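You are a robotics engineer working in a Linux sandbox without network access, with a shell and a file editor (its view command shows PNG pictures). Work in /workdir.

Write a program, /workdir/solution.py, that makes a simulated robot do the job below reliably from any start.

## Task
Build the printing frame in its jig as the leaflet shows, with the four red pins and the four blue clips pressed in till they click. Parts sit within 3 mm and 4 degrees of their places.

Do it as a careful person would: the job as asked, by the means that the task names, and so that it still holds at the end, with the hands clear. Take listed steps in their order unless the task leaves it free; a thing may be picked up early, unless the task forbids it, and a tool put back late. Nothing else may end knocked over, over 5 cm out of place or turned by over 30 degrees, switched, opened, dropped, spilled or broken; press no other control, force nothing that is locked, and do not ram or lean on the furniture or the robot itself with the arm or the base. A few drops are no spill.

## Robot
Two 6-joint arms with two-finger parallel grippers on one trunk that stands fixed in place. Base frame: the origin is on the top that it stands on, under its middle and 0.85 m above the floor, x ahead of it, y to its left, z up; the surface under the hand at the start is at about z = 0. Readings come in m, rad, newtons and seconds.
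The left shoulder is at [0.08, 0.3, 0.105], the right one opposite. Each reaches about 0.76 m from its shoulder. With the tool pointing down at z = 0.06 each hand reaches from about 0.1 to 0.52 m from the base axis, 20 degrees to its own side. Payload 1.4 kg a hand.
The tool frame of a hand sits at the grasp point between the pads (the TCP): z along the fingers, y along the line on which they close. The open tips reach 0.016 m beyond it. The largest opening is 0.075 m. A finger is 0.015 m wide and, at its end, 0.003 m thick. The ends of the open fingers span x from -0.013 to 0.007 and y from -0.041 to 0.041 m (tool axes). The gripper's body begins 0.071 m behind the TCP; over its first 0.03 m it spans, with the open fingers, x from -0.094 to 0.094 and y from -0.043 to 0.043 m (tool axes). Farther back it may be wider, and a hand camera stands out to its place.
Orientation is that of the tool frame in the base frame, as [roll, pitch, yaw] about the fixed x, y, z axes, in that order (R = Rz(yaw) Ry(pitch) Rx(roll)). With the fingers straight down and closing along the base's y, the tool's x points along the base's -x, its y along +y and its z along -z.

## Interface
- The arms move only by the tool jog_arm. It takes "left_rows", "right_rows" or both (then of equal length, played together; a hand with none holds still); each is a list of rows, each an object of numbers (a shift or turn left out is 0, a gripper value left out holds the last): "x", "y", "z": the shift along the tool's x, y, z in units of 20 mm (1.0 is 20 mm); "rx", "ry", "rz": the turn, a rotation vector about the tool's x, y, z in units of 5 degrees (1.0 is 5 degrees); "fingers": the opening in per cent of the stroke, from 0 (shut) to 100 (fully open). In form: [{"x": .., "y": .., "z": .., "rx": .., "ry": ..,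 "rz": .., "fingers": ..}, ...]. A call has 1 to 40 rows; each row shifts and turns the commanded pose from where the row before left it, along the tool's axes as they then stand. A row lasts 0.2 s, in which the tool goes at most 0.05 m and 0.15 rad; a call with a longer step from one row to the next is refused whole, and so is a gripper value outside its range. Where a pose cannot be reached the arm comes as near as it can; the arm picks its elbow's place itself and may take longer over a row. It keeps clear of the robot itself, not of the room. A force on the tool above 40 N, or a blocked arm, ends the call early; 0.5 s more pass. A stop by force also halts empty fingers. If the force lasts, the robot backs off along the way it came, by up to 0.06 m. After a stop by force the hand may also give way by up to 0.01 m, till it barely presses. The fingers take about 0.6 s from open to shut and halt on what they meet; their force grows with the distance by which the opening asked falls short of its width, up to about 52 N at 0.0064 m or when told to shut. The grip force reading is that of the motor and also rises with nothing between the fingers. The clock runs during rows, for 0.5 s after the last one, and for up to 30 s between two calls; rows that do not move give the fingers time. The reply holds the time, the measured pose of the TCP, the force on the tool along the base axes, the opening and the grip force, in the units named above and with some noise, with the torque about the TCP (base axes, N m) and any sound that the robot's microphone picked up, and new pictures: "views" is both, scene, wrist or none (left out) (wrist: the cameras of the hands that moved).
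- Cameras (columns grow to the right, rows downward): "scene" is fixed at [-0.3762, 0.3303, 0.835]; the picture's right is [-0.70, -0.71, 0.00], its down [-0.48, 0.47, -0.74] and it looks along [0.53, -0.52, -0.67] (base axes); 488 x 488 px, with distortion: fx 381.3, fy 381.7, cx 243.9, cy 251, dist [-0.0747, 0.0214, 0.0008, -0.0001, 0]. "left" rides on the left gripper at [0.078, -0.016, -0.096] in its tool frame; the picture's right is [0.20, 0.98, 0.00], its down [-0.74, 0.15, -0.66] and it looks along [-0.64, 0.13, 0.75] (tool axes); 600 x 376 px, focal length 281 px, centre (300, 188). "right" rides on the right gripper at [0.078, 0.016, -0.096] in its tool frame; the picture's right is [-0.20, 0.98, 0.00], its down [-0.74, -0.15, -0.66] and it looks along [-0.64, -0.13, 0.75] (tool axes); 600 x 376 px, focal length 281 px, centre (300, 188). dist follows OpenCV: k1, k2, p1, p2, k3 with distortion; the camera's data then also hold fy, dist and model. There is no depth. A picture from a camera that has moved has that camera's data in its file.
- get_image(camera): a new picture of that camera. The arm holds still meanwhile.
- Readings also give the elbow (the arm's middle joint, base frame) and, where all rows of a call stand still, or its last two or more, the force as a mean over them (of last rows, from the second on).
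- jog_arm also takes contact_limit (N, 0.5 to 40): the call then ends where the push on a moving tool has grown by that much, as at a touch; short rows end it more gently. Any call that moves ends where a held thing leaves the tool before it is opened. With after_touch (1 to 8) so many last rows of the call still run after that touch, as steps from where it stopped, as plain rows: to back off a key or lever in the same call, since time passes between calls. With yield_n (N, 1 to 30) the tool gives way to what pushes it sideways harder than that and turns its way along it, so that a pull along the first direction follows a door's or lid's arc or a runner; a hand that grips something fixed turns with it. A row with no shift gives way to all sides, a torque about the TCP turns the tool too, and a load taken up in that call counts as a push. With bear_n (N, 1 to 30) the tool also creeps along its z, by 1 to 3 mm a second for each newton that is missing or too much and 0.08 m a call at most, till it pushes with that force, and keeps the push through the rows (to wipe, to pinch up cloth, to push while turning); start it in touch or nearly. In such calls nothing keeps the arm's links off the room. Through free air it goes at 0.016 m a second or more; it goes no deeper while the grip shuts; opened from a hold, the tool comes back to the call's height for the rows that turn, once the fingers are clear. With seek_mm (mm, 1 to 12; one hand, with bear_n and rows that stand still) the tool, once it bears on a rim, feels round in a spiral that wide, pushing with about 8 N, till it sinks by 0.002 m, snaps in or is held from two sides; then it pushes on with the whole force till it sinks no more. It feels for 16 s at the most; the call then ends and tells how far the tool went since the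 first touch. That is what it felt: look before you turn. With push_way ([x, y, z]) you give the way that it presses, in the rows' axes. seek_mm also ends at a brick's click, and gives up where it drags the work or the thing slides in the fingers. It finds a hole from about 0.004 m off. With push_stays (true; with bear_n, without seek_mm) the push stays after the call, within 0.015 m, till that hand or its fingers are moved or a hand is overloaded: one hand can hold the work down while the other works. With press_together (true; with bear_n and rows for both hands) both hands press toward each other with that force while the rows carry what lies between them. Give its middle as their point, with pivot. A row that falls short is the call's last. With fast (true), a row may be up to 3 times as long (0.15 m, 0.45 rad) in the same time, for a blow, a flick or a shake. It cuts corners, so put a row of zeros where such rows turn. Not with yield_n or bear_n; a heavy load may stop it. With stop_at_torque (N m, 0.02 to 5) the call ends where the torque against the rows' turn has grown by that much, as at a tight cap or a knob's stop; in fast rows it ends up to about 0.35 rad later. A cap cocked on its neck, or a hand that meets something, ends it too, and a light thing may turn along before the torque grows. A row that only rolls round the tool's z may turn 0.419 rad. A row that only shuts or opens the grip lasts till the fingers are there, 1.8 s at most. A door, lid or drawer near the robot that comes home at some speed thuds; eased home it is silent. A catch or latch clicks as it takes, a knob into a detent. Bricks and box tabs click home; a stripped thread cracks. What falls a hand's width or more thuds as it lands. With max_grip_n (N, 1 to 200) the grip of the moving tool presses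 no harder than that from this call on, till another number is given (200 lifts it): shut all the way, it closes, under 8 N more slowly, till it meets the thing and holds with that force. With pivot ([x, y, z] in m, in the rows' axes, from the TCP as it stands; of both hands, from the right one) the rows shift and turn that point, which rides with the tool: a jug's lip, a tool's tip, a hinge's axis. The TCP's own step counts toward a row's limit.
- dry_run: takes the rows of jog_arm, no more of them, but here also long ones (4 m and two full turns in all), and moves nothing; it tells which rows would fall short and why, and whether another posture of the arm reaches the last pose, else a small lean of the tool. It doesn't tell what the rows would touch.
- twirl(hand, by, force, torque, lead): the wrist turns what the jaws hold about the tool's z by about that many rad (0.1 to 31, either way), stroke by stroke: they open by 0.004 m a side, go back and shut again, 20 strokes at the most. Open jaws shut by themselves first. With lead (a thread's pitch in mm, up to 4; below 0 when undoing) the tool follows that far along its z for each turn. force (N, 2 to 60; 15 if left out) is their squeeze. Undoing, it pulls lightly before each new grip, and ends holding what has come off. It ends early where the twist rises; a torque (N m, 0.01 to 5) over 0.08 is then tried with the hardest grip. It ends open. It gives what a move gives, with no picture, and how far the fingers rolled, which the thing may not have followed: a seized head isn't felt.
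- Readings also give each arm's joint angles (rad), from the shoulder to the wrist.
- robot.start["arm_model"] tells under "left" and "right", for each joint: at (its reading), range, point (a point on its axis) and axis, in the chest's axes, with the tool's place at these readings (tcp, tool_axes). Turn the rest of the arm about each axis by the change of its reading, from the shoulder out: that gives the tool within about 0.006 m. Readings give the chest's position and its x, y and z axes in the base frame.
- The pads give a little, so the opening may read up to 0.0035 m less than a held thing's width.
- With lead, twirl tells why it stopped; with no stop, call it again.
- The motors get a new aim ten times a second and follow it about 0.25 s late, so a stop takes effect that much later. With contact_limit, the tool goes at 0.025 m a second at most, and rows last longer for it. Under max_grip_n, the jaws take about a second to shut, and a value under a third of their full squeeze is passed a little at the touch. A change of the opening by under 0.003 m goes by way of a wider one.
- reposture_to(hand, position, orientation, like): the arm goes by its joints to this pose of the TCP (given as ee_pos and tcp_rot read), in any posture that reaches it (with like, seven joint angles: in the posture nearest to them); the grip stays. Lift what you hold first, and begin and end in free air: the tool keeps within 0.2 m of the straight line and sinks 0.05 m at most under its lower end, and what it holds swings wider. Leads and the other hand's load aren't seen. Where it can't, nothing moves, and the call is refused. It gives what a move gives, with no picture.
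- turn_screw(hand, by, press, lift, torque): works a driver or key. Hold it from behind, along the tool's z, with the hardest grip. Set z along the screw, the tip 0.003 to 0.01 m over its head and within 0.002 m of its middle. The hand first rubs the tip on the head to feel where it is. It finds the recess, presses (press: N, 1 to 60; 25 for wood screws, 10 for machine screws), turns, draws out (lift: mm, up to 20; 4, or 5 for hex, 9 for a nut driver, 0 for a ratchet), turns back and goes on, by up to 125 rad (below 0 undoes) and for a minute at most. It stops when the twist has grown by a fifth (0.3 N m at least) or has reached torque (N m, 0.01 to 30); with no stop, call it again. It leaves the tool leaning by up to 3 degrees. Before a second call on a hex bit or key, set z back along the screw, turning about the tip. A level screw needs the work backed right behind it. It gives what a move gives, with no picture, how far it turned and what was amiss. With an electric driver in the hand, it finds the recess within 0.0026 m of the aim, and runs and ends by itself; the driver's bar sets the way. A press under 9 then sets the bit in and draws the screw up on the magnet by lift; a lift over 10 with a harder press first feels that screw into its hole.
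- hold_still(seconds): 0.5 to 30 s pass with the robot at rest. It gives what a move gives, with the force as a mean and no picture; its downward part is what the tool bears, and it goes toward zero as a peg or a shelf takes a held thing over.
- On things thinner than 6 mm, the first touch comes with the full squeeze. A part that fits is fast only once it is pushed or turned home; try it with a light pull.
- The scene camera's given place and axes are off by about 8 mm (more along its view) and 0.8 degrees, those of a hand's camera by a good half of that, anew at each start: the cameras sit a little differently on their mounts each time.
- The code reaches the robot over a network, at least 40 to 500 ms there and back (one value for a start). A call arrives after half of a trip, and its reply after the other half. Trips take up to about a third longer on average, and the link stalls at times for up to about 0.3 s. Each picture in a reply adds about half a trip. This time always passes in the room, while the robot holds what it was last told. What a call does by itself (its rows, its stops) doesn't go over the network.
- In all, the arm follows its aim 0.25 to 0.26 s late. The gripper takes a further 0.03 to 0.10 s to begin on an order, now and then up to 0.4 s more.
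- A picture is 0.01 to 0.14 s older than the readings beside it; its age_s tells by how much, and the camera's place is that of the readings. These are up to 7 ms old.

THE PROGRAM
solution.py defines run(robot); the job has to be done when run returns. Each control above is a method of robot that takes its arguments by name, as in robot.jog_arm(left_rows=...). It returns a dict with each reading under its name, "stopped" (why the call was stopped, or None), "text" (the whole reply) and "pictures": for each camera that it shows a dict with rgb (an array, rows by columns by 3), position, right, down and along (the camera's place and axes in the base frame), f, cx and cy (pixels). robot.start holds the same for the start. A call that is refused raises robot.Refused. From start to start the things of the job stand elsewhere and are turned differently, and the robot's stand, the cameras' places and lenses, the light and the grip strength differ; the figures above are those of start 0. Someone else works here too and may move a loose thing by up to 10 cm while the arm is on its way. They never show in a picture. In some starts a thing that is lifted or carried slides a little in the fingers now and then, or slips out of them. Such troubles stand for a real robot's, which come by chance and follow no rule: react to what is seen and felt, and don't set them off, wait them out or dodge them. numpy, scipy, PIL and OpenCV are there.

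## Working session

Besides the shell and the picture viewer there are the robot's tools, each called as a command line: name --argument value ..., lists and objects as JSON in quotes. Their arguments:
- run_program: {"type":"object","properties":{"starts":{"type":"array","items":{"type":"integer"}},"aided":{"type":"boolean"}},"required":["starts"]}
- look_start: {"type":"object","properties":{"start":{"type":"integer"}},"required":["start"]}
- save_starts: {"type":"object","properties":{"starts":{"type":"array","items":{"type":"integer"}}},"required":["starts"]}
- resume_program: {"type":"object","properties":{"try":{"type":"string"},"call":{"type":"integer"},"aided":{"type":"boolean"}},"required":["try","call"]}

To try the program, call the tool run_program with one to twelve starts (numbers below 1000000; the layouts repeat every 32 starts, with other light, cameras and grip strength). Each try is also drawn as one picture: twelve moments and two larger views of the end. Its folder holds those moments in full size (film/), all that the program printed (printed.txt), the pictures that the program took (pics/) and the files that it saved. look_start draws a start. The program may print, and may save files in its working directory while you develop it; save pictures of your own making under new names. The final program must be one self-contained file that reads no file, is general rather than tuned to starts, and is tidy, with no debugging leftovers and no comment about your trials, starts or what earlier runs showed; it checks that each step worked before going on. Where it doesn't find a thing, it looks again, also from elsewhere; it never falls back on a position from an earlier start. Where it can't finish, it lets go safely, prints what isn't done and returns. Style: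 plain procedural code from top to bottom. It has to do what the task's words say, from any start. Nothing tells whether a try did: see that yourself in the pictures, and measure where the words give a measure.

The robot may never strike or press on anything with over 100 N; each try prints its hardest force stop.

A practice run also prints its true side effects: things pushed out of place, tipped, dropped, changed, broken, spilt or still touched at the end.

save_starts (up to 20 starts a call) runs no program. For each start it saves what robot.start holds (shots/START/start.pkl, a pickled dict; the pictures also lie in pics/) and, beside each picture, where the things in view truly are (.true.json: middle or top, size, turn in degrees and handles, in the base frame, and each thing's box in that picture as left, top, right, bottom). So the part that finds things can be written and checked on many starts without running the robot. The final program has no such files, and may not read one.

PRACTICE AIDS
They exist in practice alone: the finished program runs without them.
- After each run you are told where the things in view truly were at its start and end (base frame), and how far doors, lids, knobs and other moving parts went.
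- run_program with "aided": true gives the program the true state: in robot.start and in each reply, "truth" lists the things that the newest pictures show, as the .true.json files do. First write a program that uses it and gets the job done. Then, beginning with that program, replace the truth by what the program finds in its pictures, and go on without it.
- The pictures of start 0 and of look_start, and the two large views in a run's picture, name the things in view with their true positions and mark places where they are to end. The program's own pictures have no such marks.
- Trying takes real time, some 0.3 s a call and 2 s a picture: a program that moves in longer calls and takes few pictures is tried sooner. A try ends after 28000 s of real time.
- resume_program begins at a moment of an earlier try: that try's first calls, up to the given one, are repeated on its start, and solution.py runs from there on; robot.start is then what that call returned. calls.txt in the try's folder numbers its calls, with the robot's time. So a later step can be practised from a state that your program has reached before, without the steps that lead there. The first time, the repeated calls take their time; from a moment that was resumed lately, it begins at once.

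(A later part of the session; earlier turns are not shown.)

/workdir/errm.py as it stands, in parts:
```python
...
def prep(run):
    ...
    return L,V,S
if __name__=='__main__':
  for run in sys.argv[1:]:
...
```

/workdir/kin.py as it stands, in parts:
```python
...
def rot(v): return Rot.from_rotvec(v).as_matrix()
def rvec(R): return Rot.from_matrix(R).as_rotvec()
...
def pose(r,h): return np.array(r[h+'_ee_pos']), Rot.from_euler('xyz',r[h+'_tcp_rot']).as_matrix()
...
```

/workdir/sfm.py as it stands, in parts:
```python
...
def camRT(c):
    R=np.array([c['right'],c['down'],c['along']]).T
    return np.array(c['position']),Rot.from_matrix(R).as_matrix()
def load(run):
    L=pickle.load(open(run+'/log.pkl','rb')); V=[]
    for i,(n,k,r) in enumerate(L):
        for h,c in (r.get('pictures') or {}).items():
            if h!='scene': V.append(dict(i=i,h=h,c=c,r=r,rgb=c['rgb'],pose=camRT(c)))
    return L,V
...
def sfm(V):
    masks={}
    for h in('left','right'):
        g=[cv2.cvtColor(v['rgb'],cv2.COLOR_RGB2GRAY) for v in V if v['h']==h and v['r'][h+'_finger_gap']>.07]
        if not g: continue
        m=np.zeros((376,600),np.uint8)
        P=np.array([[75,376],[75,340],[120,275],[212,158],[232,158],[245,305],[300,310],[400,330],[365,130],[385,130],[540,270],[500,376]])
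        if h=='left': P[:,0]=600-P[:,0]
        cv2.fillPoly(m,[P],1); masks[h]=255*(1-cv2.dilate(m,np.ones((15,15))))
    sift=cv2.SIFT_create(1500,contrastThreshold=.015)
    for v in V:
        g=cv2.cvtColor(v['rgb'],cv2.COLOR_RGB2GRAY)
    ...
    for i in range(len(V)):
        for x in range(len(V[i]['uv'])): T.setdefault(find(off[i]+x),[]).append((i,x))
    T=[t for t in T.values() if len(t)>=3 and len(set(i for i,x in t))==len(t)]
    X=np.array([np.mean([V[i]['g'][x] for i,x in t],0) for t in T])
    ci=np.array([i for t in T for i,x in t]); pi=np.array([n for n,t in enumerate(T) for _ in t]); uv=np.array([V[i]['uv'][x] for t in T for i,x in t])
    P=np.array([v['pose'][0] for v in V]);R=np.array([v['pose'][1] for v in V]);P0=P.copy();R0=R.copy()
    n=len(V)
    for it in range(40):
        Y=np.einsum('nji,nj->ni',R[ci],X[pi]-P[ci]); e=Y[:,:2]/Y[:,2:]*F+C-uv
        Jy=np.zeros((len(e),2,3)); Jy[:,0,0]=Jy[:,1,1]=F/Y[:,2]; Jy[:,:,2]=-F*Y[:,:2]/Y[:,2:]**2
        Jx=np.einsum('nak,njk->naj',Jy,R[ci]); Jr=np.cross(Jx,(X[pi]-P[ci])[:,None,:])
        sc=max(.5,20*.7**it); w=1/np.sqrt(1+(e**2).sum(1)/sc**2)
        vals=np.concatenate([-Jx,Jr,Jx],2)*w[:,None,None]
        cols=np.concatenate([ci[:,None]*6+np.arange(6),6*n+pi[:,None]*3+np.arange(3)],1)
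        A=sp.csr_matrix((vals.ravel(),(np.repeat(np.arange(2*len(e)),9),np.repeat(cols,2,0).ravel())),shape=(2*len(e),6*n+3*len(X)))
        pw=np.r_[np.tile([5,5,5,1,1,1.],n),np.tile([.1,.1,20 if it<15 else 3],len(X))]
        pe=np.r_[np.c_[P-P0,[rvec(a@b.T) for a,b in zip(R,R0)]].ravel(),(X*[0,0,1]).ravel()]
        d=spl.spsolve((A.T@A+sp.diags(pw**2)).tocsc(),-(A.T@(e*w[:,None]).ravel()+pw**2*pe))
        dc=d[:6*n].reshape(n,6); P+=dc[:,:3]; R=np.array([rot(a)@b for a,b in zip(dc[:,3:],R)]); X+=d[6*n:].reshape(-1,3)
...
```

View /workdir/v/a.png

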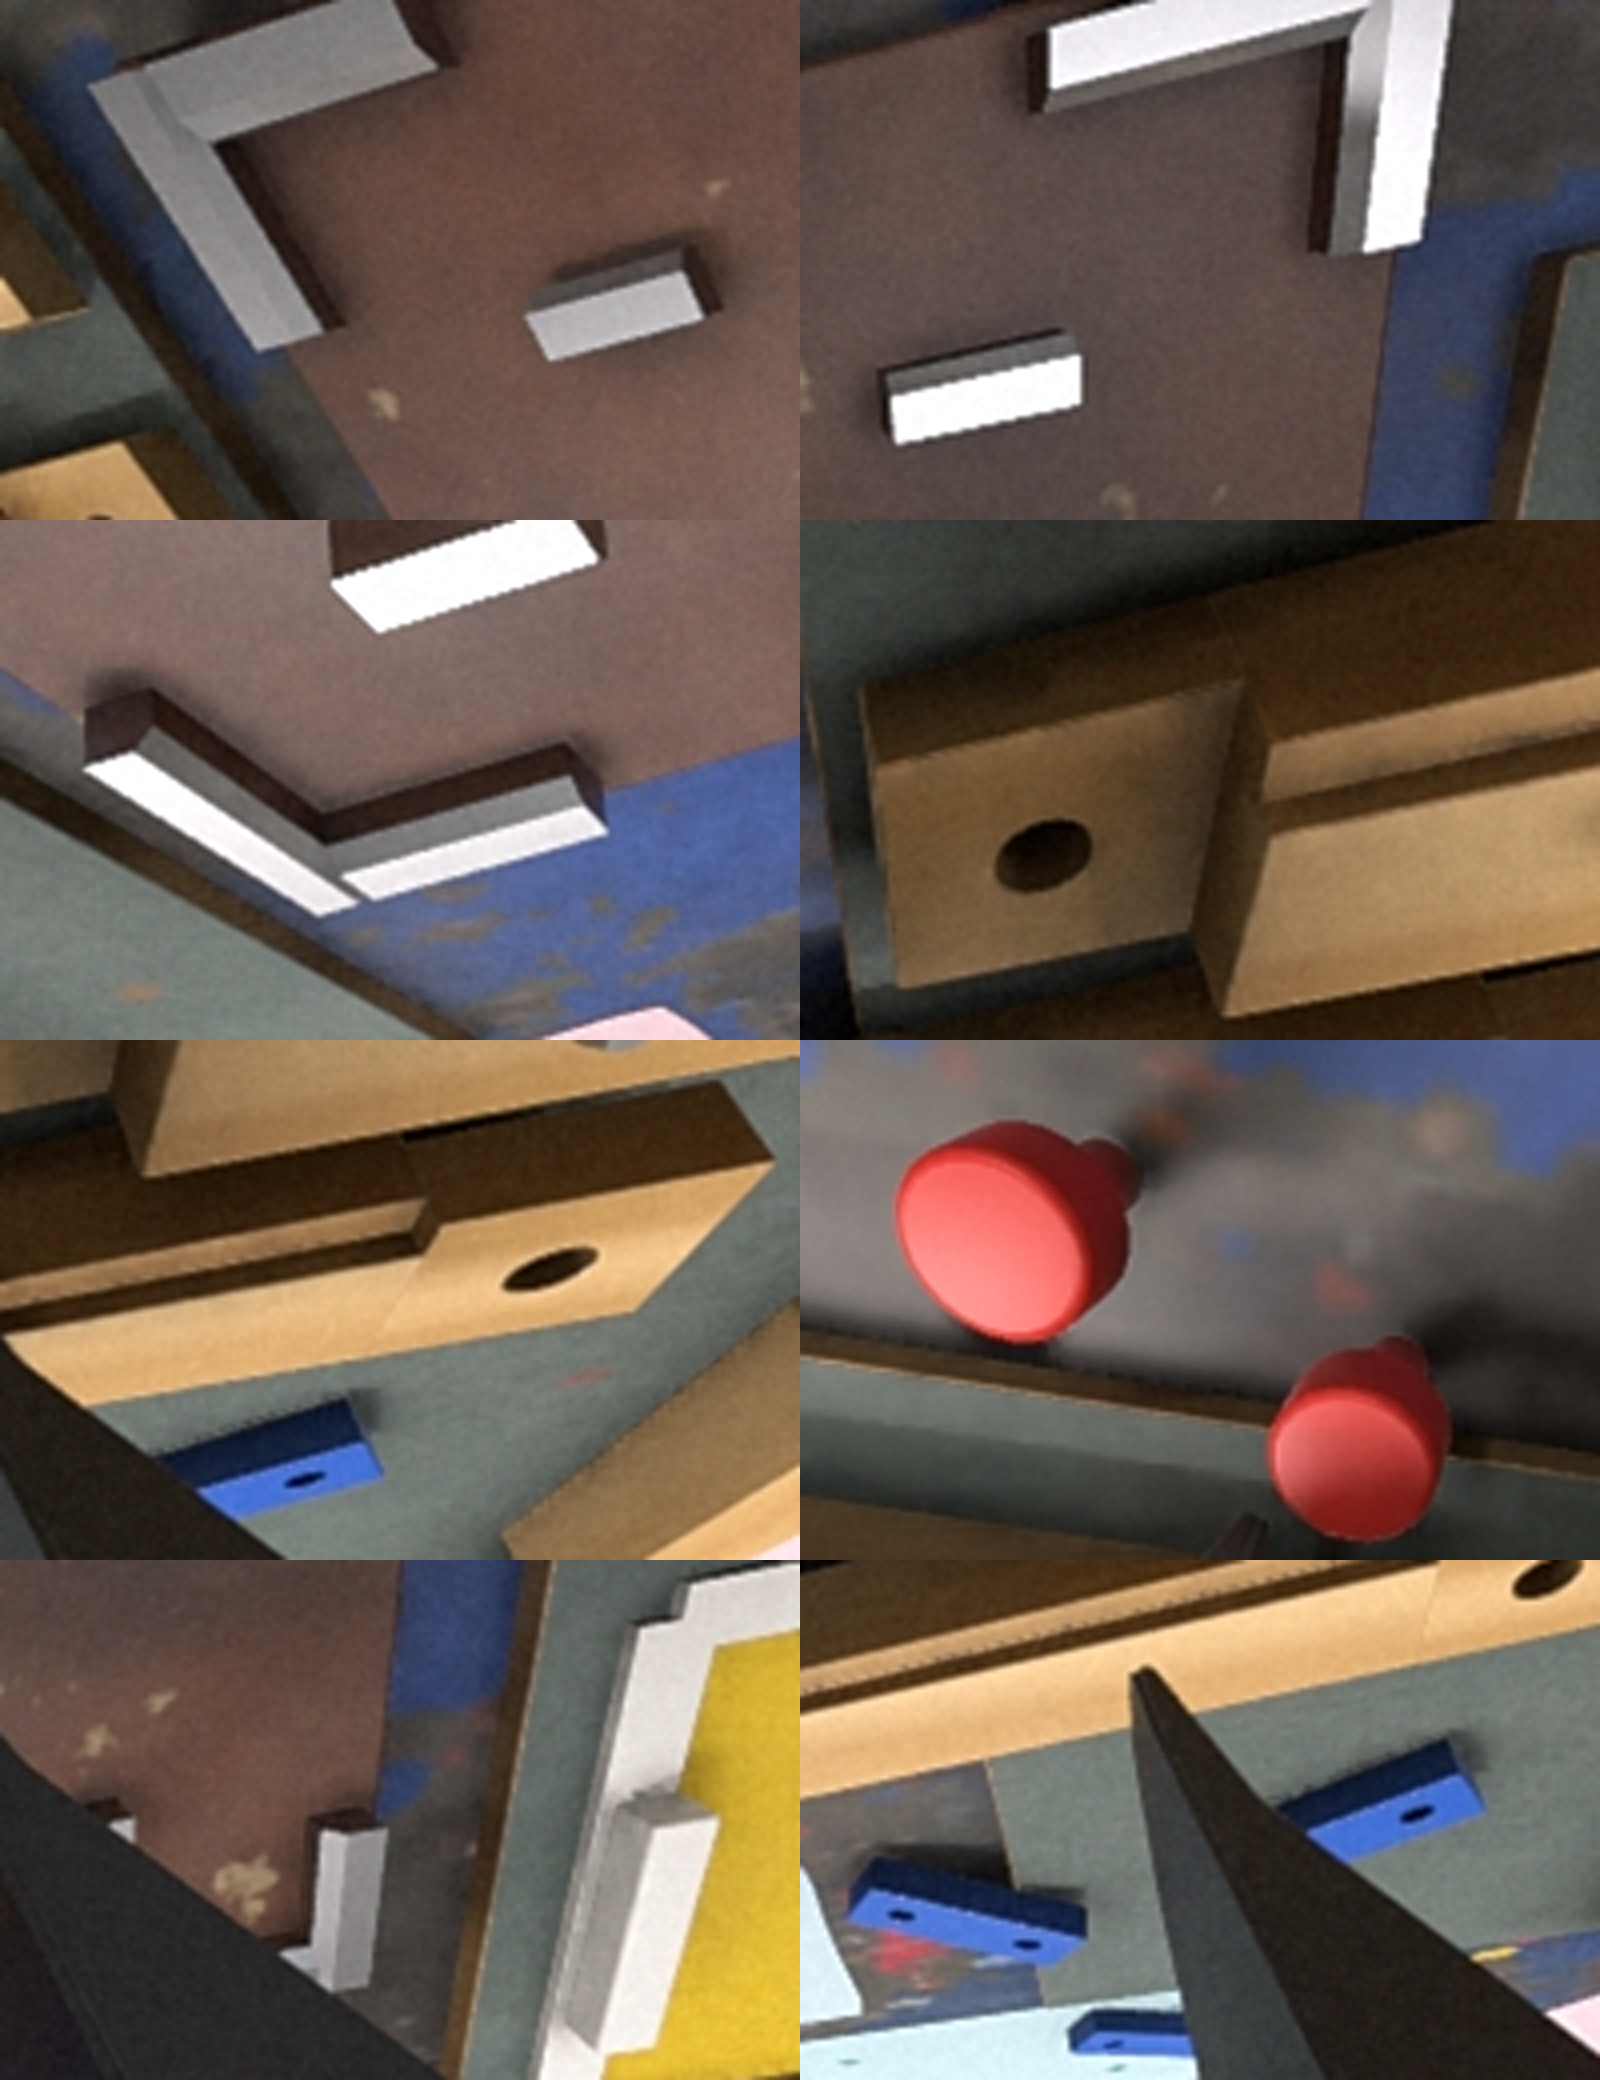

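```bash
cd /workdir; cat > ba2.py <<'E'
from errm import *
def ba(V,S,free):
    P=S['P'].copy();R=S['R'].copy();X=S['X'].copy();ok=S['en']<1.5
    ci,pi,uv=S['ci'][ok],S['pi'][ok],S['uv'][ok]; n=len(V); hand=np.array([v['h']=='left' for v in V]).astype(int)
    K=np.tile([F,300,188,0.],(2,1)); K0=K.copy(); P0=P.copy();R0=R.copy()
    for it in range(12):
        Y=np.einsum('nji,nj->ni',R[ci],X[pi]-P[ci]); k=K[hand[ci]]; m=Y[:,:2]/Y[:,2:]; r2=(m**2).sum(1,keepdims=True)
        e=m*(1+k[:,3:]*r2)*k[:,:1]+k[:,1:3]-uv
        Jy=np.zeros((len(e),2,3)); Jy[:,0,0]=Jy[:,1,1]=F/Y[:,2]; Jy[:,:,2]=-F*Y[:,:2]/Y[:,2:]**2
        Jx=np.einsum('nak,njk->naj',Jy,R[ci]); Jr=np.cross(Jx,(X[pi]-P[ci])[:,None,:])
        Jk=np.stack([m,m*0+[1,0],m*0+[0,1],m*r2*F],2)
        w=1/np.sqrt(1+(e**2).sum(1)/.4**2); N=len(e)
        mk=lambda v,c,W: sp.csr_matrix(((v*w[:,None,None]).ravel(),(np.repeat(np.arange(2*N),c.shape[1]),np.repeat(c,2,0).ravel())),shape=(2*N,W))
        A=mk(np.concatenate([-Jx,Jr,Jk],2),np.c_[ci[:,None]*6+np.arange(6),6*n+hand[ci][:,None]*4+np.arange(4)],6*n+8)
        B=mk(Jx,pi[:,None]*3+np.arange(3),3*len(X)); b=(e*w[:,None]).ravel()
        H=np.zeros((len(X),3,3))+np.eye(3)*1; np.add.at(H,pi,np.einsum('nai,naj->nij',Jx,Jx)*w[:,None,None]**2)
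        Hi=sp.bsr_matrix((np.linalg.inv(H),np.arange(len(X)),np.arange(len(X)+1))).tocsr(); W=A.T@B
        pw=np.r_[np.tile([1,1,1,.1,.1,.1],n),np.tile(np.where(free,1e-3,1e4),2)]
        pe=np.r_[np.c_[P-P0,[rvec(a@b.T) for a,b in zip(R,R0)]].ravel(),(K-K0).ravel()]
        d=-np.linalg.solve((A.T@A-W@Hi@W.T).toarray()+np.diag(pw**2),A.T@b-W@(Hi@(B.T@b))+pw**2*pe)
        X-=(Hi@(B.T@b+W.T@d)).reshape(-1,3); dc=d[:6*n].reshape(n,6); P+=dc[:,:3]; R=np.array([rot(a)@b for a,b in zip(dc[:,3:],R)]); K+=d[6*n:].reshape(2,4)
    print(K.ravel(),np.log1p((e**2).sum(1)/.16).sum())
    return dict(S,P=P,R=R,X=X)
if __name__=='__main__':
  for run in sys.argv[1:]:
    L,V,S=prep(run)
    ba(V,S,np.array([0,0,0,0])); ba(V,S,np.array([1,1,1,1]))
    X=S['X']; m=(abs(X[:,2]-.016)<.002)&(abs(X[:,0]-.31)<.12)&(np.bincount(S['pi'])>6)
    print(m.sum(),np.linalg.lstsq(np.c_[X[m,:2]-[.3,0],np.ones(m.sum())],X[m,2],rcond=None)[0])
E
time python3 ba2.py runs/006_start{0,1,2} | cut -c1-150
```

```text
runs/006_start0 plane [0.0241 0.0138 0.9996] 671 [ 46 112 348 324 120  71  46  31  39  49  38  40  33  33  40  41  27  58 396 130  34  31  28  32  36 
[280.9 300.  188.    0.  280.9 300.  188.    0. ] 8120.650618834068
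[280.9463 299.9471 187.9706   0.0003 280.8611 299.9341 188.1052   0.0001] 8117.317091678306
266 [ 0.0003 -0.0019  0.0155]
runs/006_start1 plane [0.0037 0.0108 0.9999] 625 [ 32  69 307 318  95  57  33  44  27  29  31  38  41  36  37  32  30  26 153 397  47  25  29  30  25 
[280.9 300.  188.    0.  280.9 300.  188.    0. ] 7140.742619850444
[280.7329 300.0114 187.7857   0.0003 280.7635 299.9443 187.8305   0.0004] 7136.9400235639105
285 [0.0012 0.0005 0.0163]
runs/006_start2 plane [0.0433 0.0072 0.999 ] 528 [ 15  56 253 275  65  26  11  19  18  22  25  31  18  21  20  25  22  22  88 384  32  28  20  24  16 
[280.9 300.  188.    0.  280.9 300.  188.    0. ] 5052.653975560948
[280.5943 299.86   187.9203   0.0002 280.6848 299.9594 187.7248   0.0001] 5045.871688158996
214 [ 0.0008 -0.0017  0.016 ]
real	0m5.063s
user	0m4.781s
sys	0m0.382s
```

```bash
cd /workdir; cat > ortho.py <<'E'
from ba2 import *
def fmask(h):
    m=np.zeros((376,600),np.uint8)
    P=np.array([[75,376],[75,340],[120,275],[212,158],[232,158],[245,305],[300,310],[400,330],[365,130],[385,130],[540,270],[500,376]])
    if h=='left': P[:,0]=600-P[:,0]
    cv2.fillPoly(m,[P],1); return 1-cv2.dilate(m,np.ones((21,21)))
def ortho(V,S,x0,x1,y0,y1,z,res,top=6):
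    xs=np.arange(x1,x0,-res); ys=np.arange(y1,y0,-res); G=np.stack(np.broadcast_arrays(xs[:,None],ys[None,:],z),-1)
    acc=0;W=0
    for i,v in enumerate(V):
        if S['cnt'][i]<50 or v['r'][v['h']+'_finger_gap']<.07: continue
        D=G-S['P'][i]; Y=D@S['R'][i]; uv=(Y[...,:2]/np.maximum(Y[...,2:],1e-3)*F+C-.5).astype(np.float32)
        m=cv2.remap(fmask(v['h']),uv[...,0],uv[...,1],0)
        if not m.any(): continue
        n=np.linalg.norm(D,axis=2); w=m*(-D[...,2]/n*.2/n)**top
        acc=acc+cv2.remap(v['rgb'],uv[...,0],uv[...,1],cv2.INTER_CUBIC)*w[...,None]; W=W+w
    im=np.ascontiguousarray((acc/(W[...,None]+1e-20)).clip(0,255).astype(np.uint8)[...,::-1])
    for x in np.arange(np.ceil(x0*100),x1*100)/100:
        r=int(round((x1-x)/res)); cv2.line(im,(0,r),(8,r),(0,255,0)); cv2.putText(im,'%d'%round(x*1000),(10,r+4),0,.35,(0,255,0))
    for y in np.arange(np.ceil(y0*100),y1*100)/100:
        c=int(round((y1-y)/res)); cv2.line(im,(c,0),(c,8),(0,255,0)); cv2.putText(im,'%d'%round(y*1000),(c-14,20),0,.35,(0,255,0))
    return im
if __name__=='__main__':
    L,V,S=prep('runs/006_start1'); S=ba(V,S,np.zeros(4))
    pickle.dump(S,open('runs/006_start1/sfm2.pkl','wb'))
    cv2.imwrite('v/a.png',ortho(V,S,.18,.45,-.22,.12,.0245,.00022))
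E
python3 ortho.py | cut -c1-100
```

```text
runs/006_start1 plane [0.0037 0.0108 0.9999] 625 [ 32  69 307 318  95  57  33  44  27  29  31  38  4
[280.9 300.  188.    0.  280.9 300.  188.    0. ] 7140.742619850444
```

View /workdir/v/a.png

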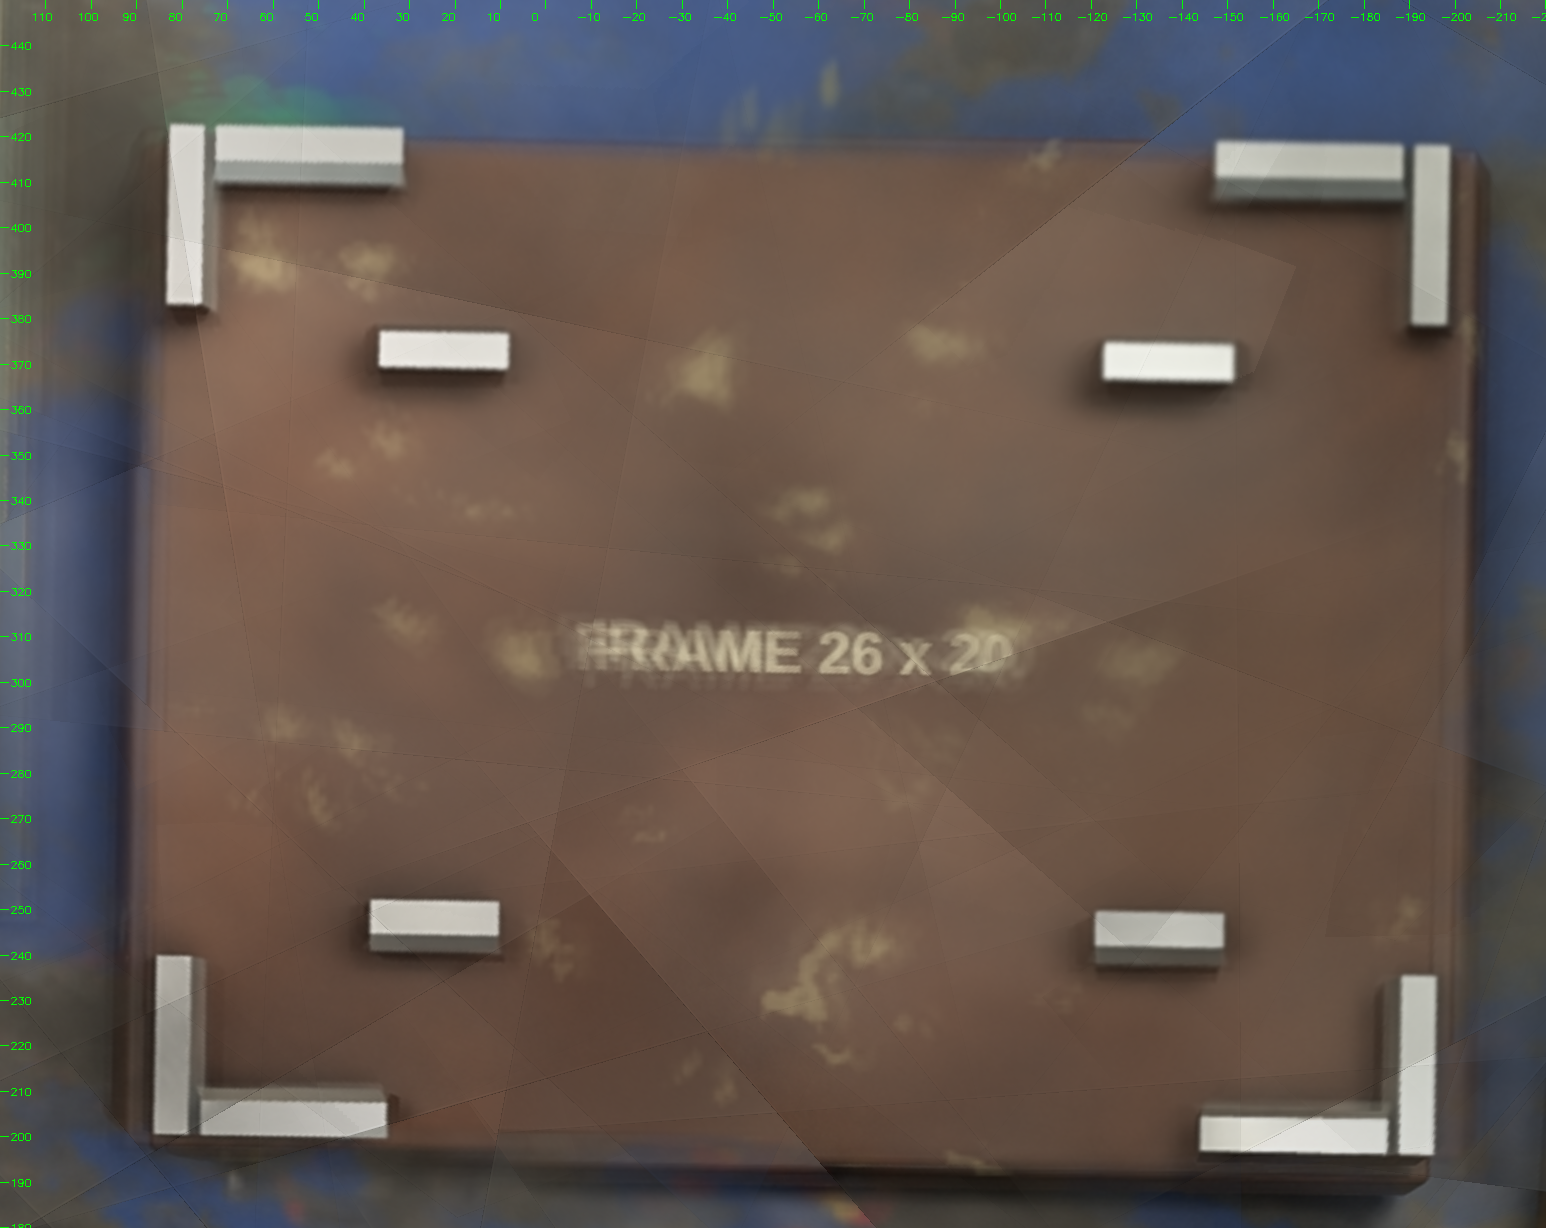

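```bash
cd /workdir; python3 - <<'E'
from ortho import *
L,V=load('runs/006_start1'); S=pickle.load(open('runs/006_start1/sfm2.pkl','rb'))
a=ortho(V,S,.16,.38,-.52,-.22,.0318,.0002,10)
b=ortho(V,S,.30,.38,-.52,-.22,.018,.0002,10)
cv2.imwrite('v/a.png',np.vstack([b,a]))
cv2.imwrite('v/b.png',np.vstack([ortho(V,S,.33,.52,.1,.38,.012,.0002,10),ortho(V,S,.37,.47,.1,.38,.023,.0002,10)]))
E
```

```text
(no output)
```

View /workdir/v/a.png

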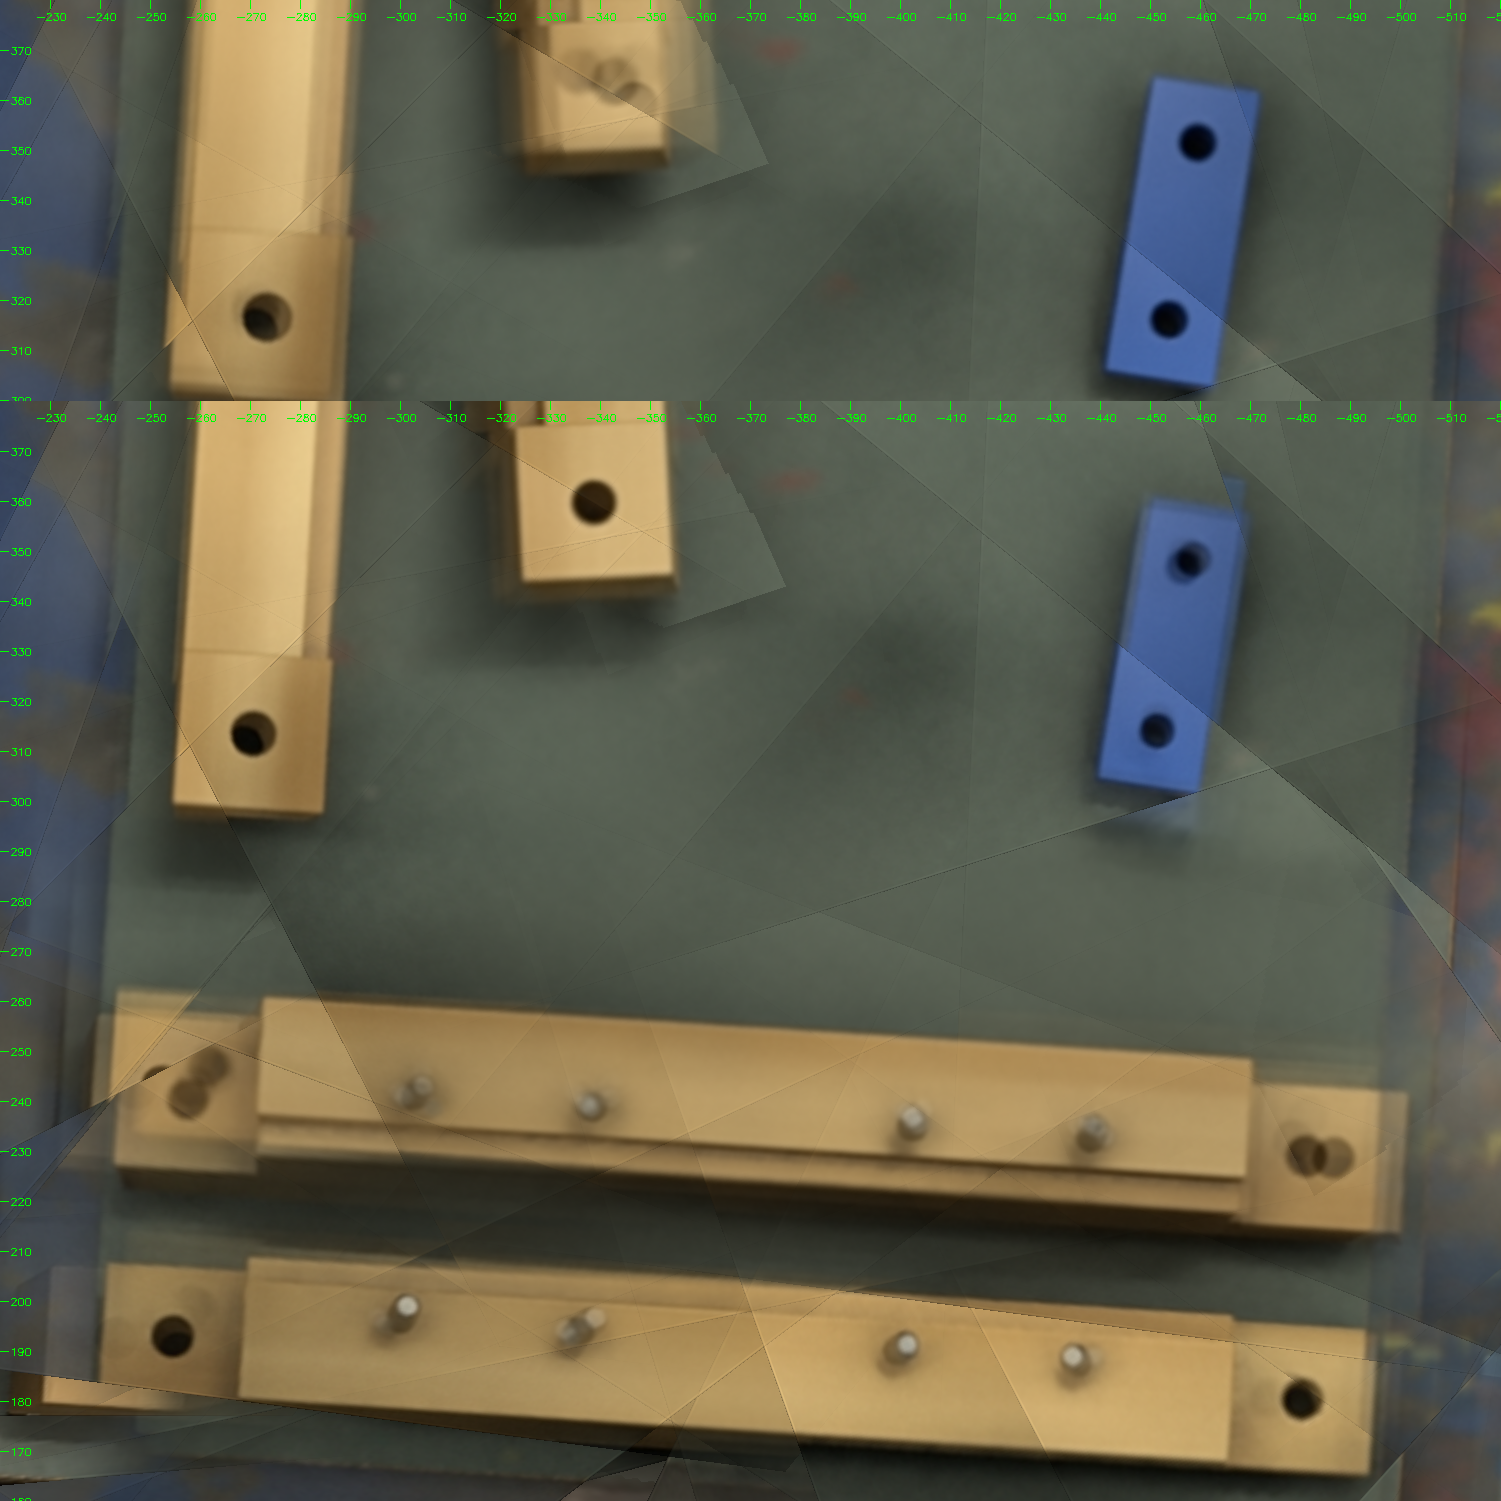

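View /workdir/v/b.png

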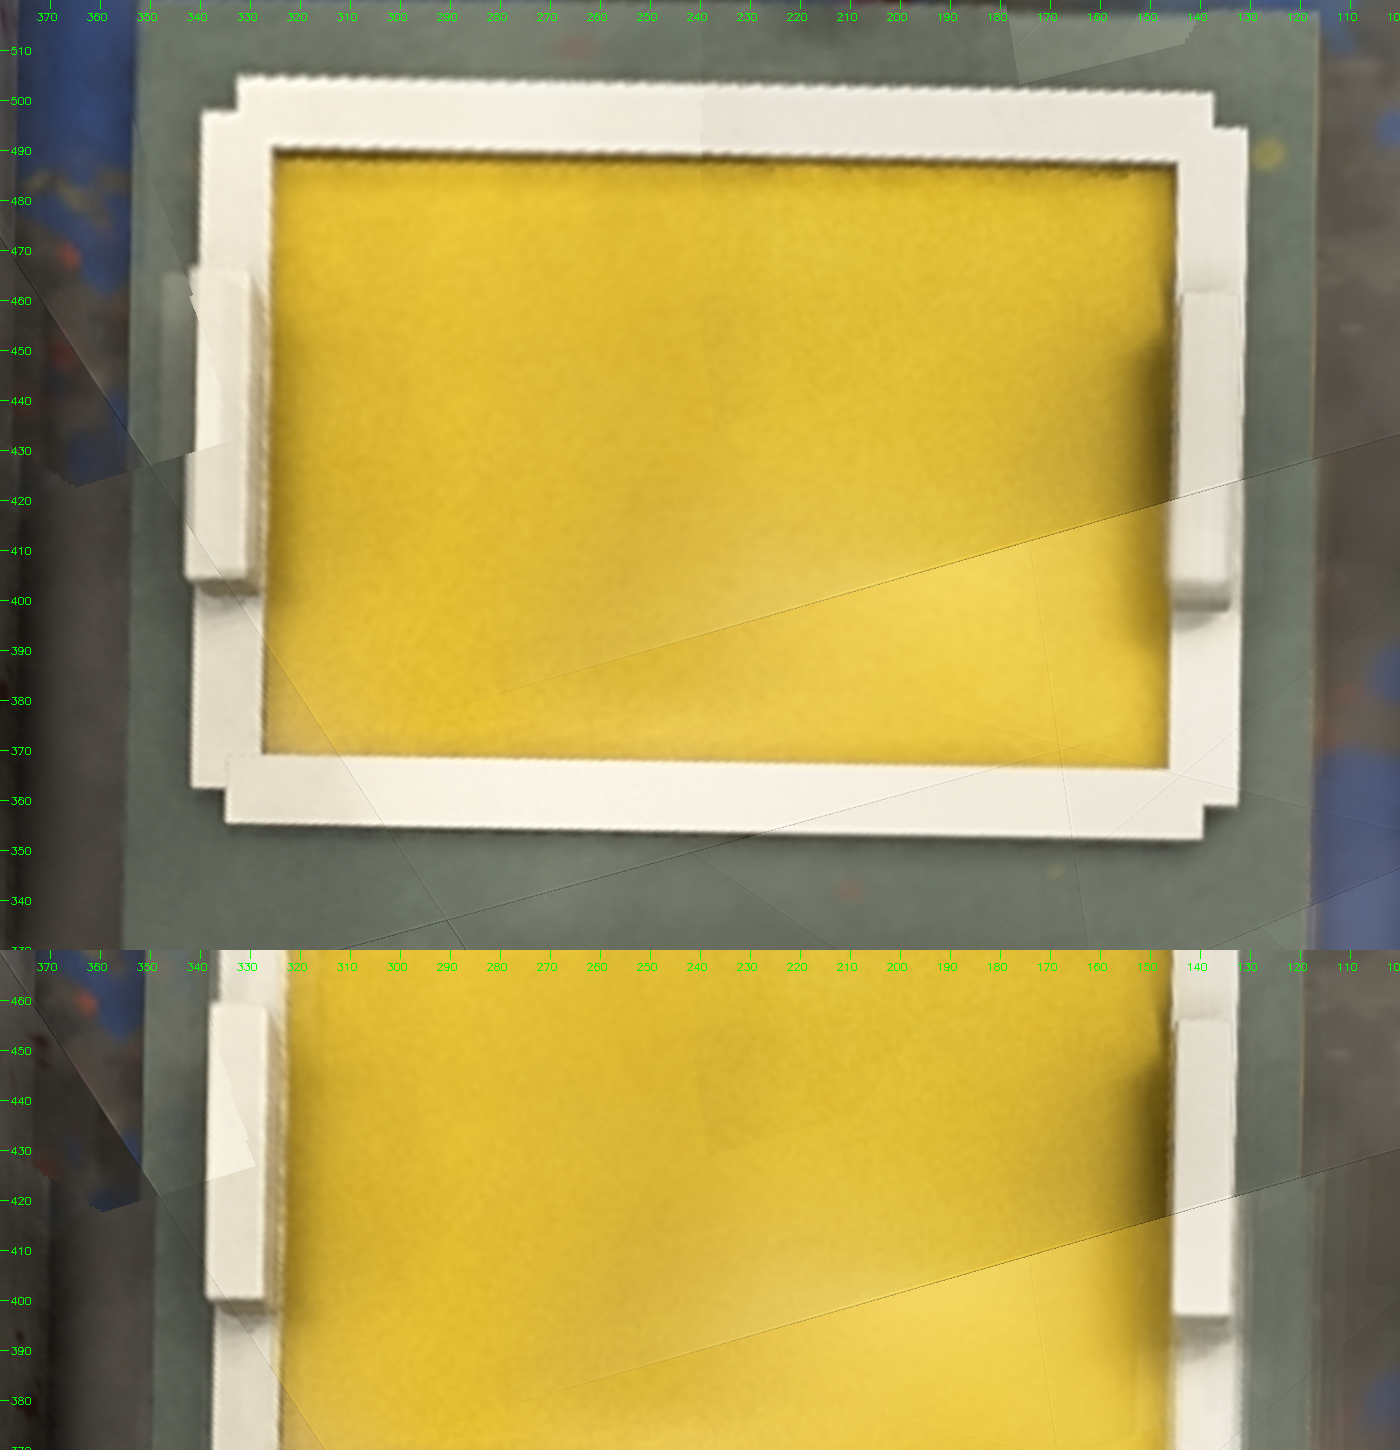

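```bash
cd /workdir; df -h . | tail -1
python3 - <<'E'
from sfm import *
out=[]
for run in (0,2):
    L,V=load(f'runs/006_start{run}'); row=[]
    for h in('right','left'):
        A=np.array([v['rgb'] for v in V if v['h']==h and v['r'][h+'_finger_gap']>.07]).astype(np.float32).mean(0)
        row.append((A/255)**.6*255)
    out.append(row)
    if run==0: cl=[v['rgb'] for v in V if v['r'][v['h']+'_finger_gap']<.07]
f=lambda a,s:cv2.resize(a.astype(np.uint8)[120:,60:550,::-1],None,fx=s,fy=s,interpolation=cv2.INTER_CUBIC)
cv2.imwrite('v/a.png',np.vstack([f(out[0][0],3),f((cl[0]/255)**.6*255,3)]))
E
```

```text
/dev/vda        252G  1.8G   80G   3% /
```

View /workdir/v/a.png

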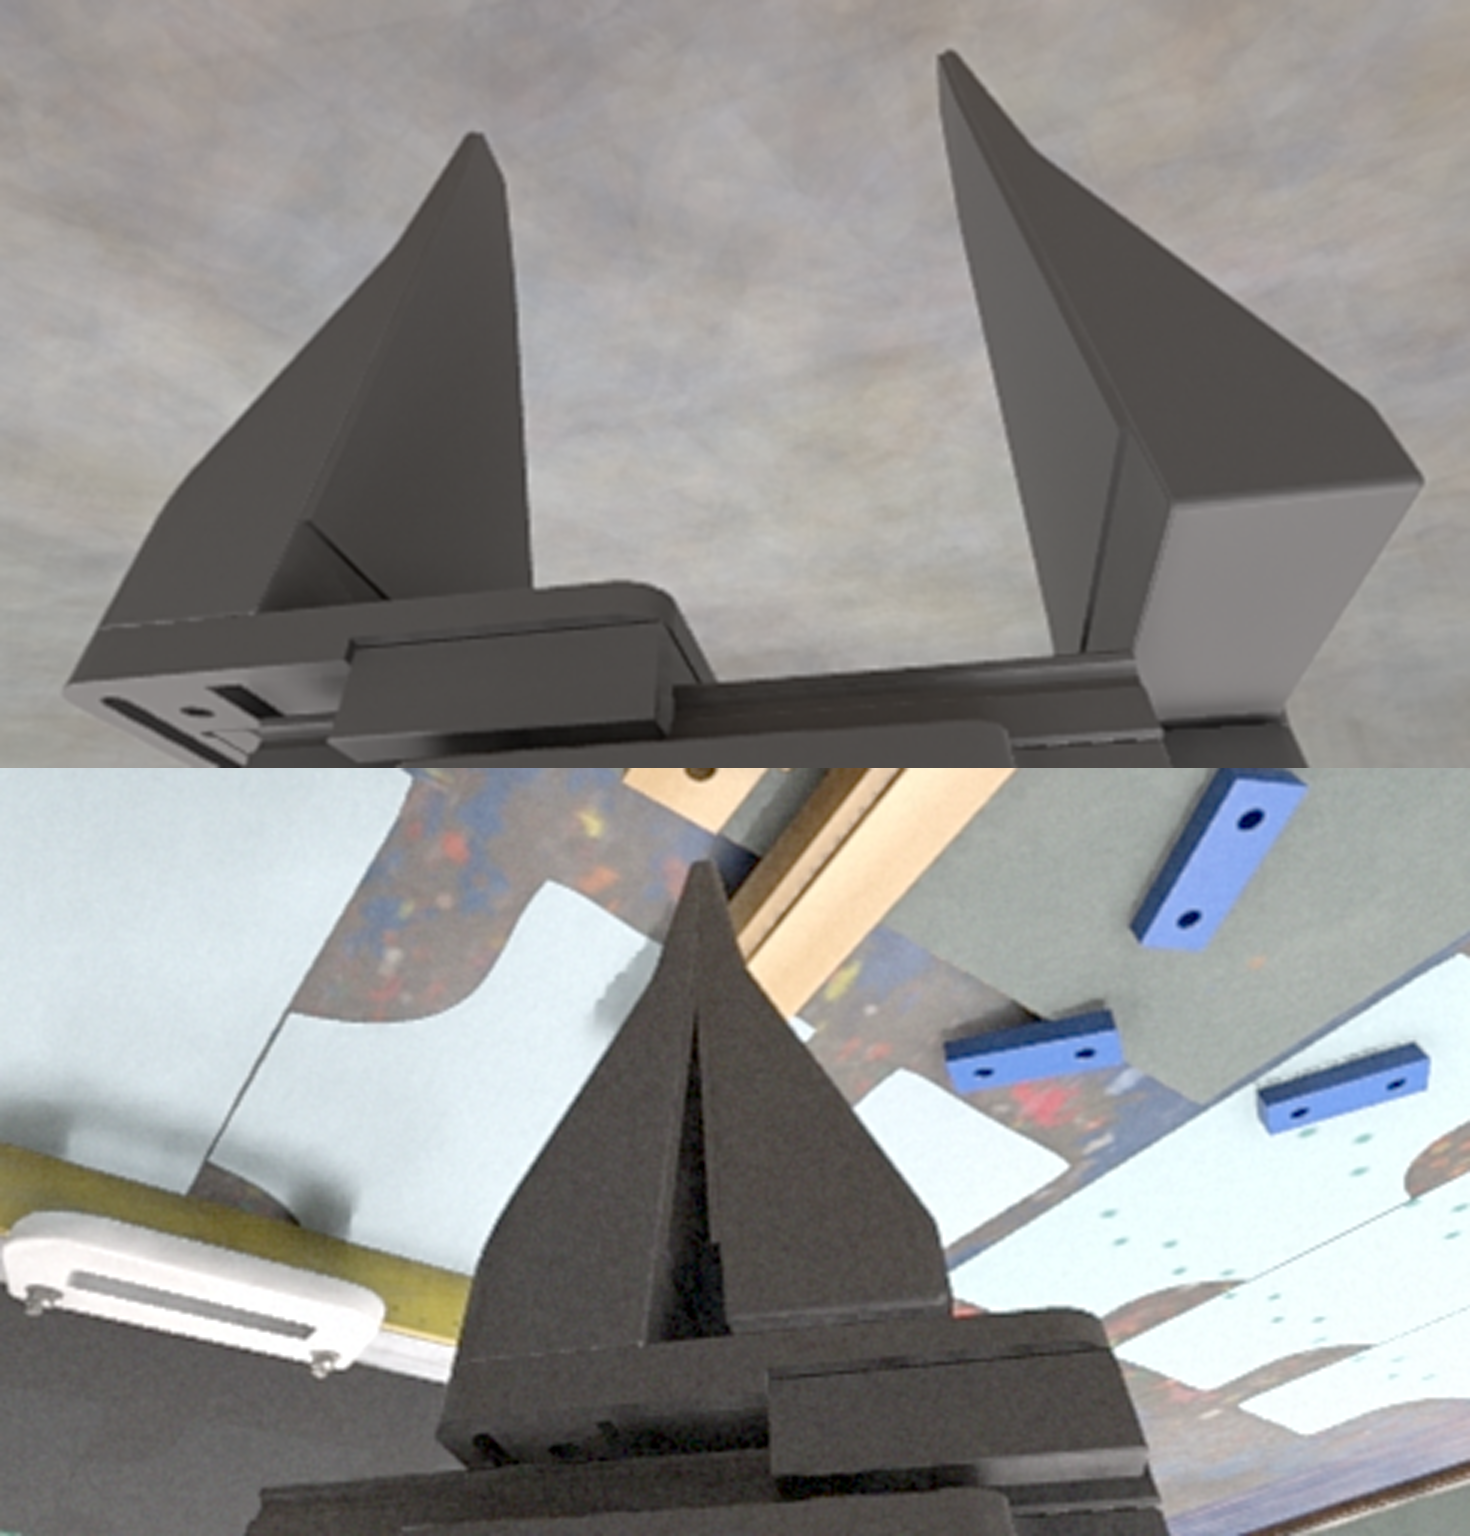

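```bash
cd /workdir; python3 - <<'E'
from sfm import *
from scipy.optimize import least_squares
M=[]
for i in range(32):
    s=pickle.load(open(f'shots/{i}/start.pkl','rb'))
    for h in('right','left'):
        p,R=pose(s,h); pc,Rc=camRT(s['pictures'][h]); M.append(np.r_[R.T@(pc-p),rvec(R.T@Rc)])
M=np.array(M); print(M[::2].mean(0),M[::2].std(0)); print(M[1::2].mean(0),M[1::2].std(0))
L,V=load('runs/006_start0'); v=V[5]; print(v['h'],[ (v['h'],v['r'][v['h']+'_finger_gap']) for v in V if v['r'][v['h']+'_finger_gap']<.07])
p,R=pose(v['r'],'right'); pc,Rc=v['pose']; t=R.T@(pc-p)+np.array([.8,2.2,-3])/1e3; Q=rot(np.array([-.7,5.1,-.1])/1e3)@R.T@Rc
O=dict(o0=[(470,133),(952,50),(691,863),(712,860)],n0=[(483,133),(938,55),None,None],f0=[(505,183),(942,105),None,None],o1=[(392,254),(1033,149),(655,966),(748,964)],o2=[(172,497),(1370,400),(485,1245),(935,1218)],o3=[(98,630),(1424,482),(463,1360),(953,1303)],n3=[(258,612),(1172,500),(648,1345),(730,1325)])
def pr(X,s,g): Y=Q.T@(X*[1,s,1]+[0,s*g/2,0]-t); return Y[:2]/Y[2]*F+C
for k,o in O.items():
    def res(X): return np.concatenate([pr(X,s,g)-(np.array([u[0],u[1]%768])/3+[60,120]) for u,s,g in zip(o,(-1,1,-1,1),(.075,.075,0,0)) if u])
    r=least_squares(res,np.zeros(3)); print(k,(r.x*1000).round(1),r.fun.round(1))
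for u,s in(((533,588),-1),((1057,655),1)):
    d=Q@np.r_[(np.array(u)/3+[60,120]-C)/F,1]
    for y in(0,.002): print(s,y,(t+d*(s*(.0375+y)-t[1])/d[1])*1000)
E
```

```text
[ 0.0782  0.0162 -0.0953 -0.5149 -0.6324  1.6898] [0.0003 0.0003 0.0002 0.0011 0.0013 0.0014]
[ 0.0783 -0.0163 -0.096  -0.5995 -0.4878  1.3038] [0.0005 0.0003 0.0004 0.0009 0.0012 0.0015]
right [('right', 0.0), ('left', 0.0)]
o0 [ 7.7  1.6 13.9] [ 0.   0.2  0.5 -0.1  0.6 -0.   0.  -0.2]
n0 [ 7.8 -0.9 13.2] [ 0.   0.1 -0.  -0.1]
f0 [-2.7 -0.4 13.9] [-0.2 -1.   0.2  0.9]
o1 [  8.2   6.3 -12.7] [ 0.8 -2.   0.7 -0.4 -0.7  3.2 -1.1 -0.9]
o2 [  4.2  24.6 -49.8] [-2.7  8.9 -7.9 -4.  -3.   3.6  1.9 -5.1]
o3 [  6.9  23.2 -61.9] [ 0.6 -2.7 -1.3  3.3 -4.  -1.5 -0.7  1. ]
n3 [  9.    3.7 -62.8] [ 1.  -2.5  1.5  4.7 -1.2 -3.4 -1.   0.5]
-1 0 [-43.5084 -37.5    -37.8571]
-1 0.002 [-47.9692 -39.5    -35.6584]
1 0 [-45.0822  37.5    -52.9531]
1 0.002 [-57.5848  39.5    -48.3853]
```

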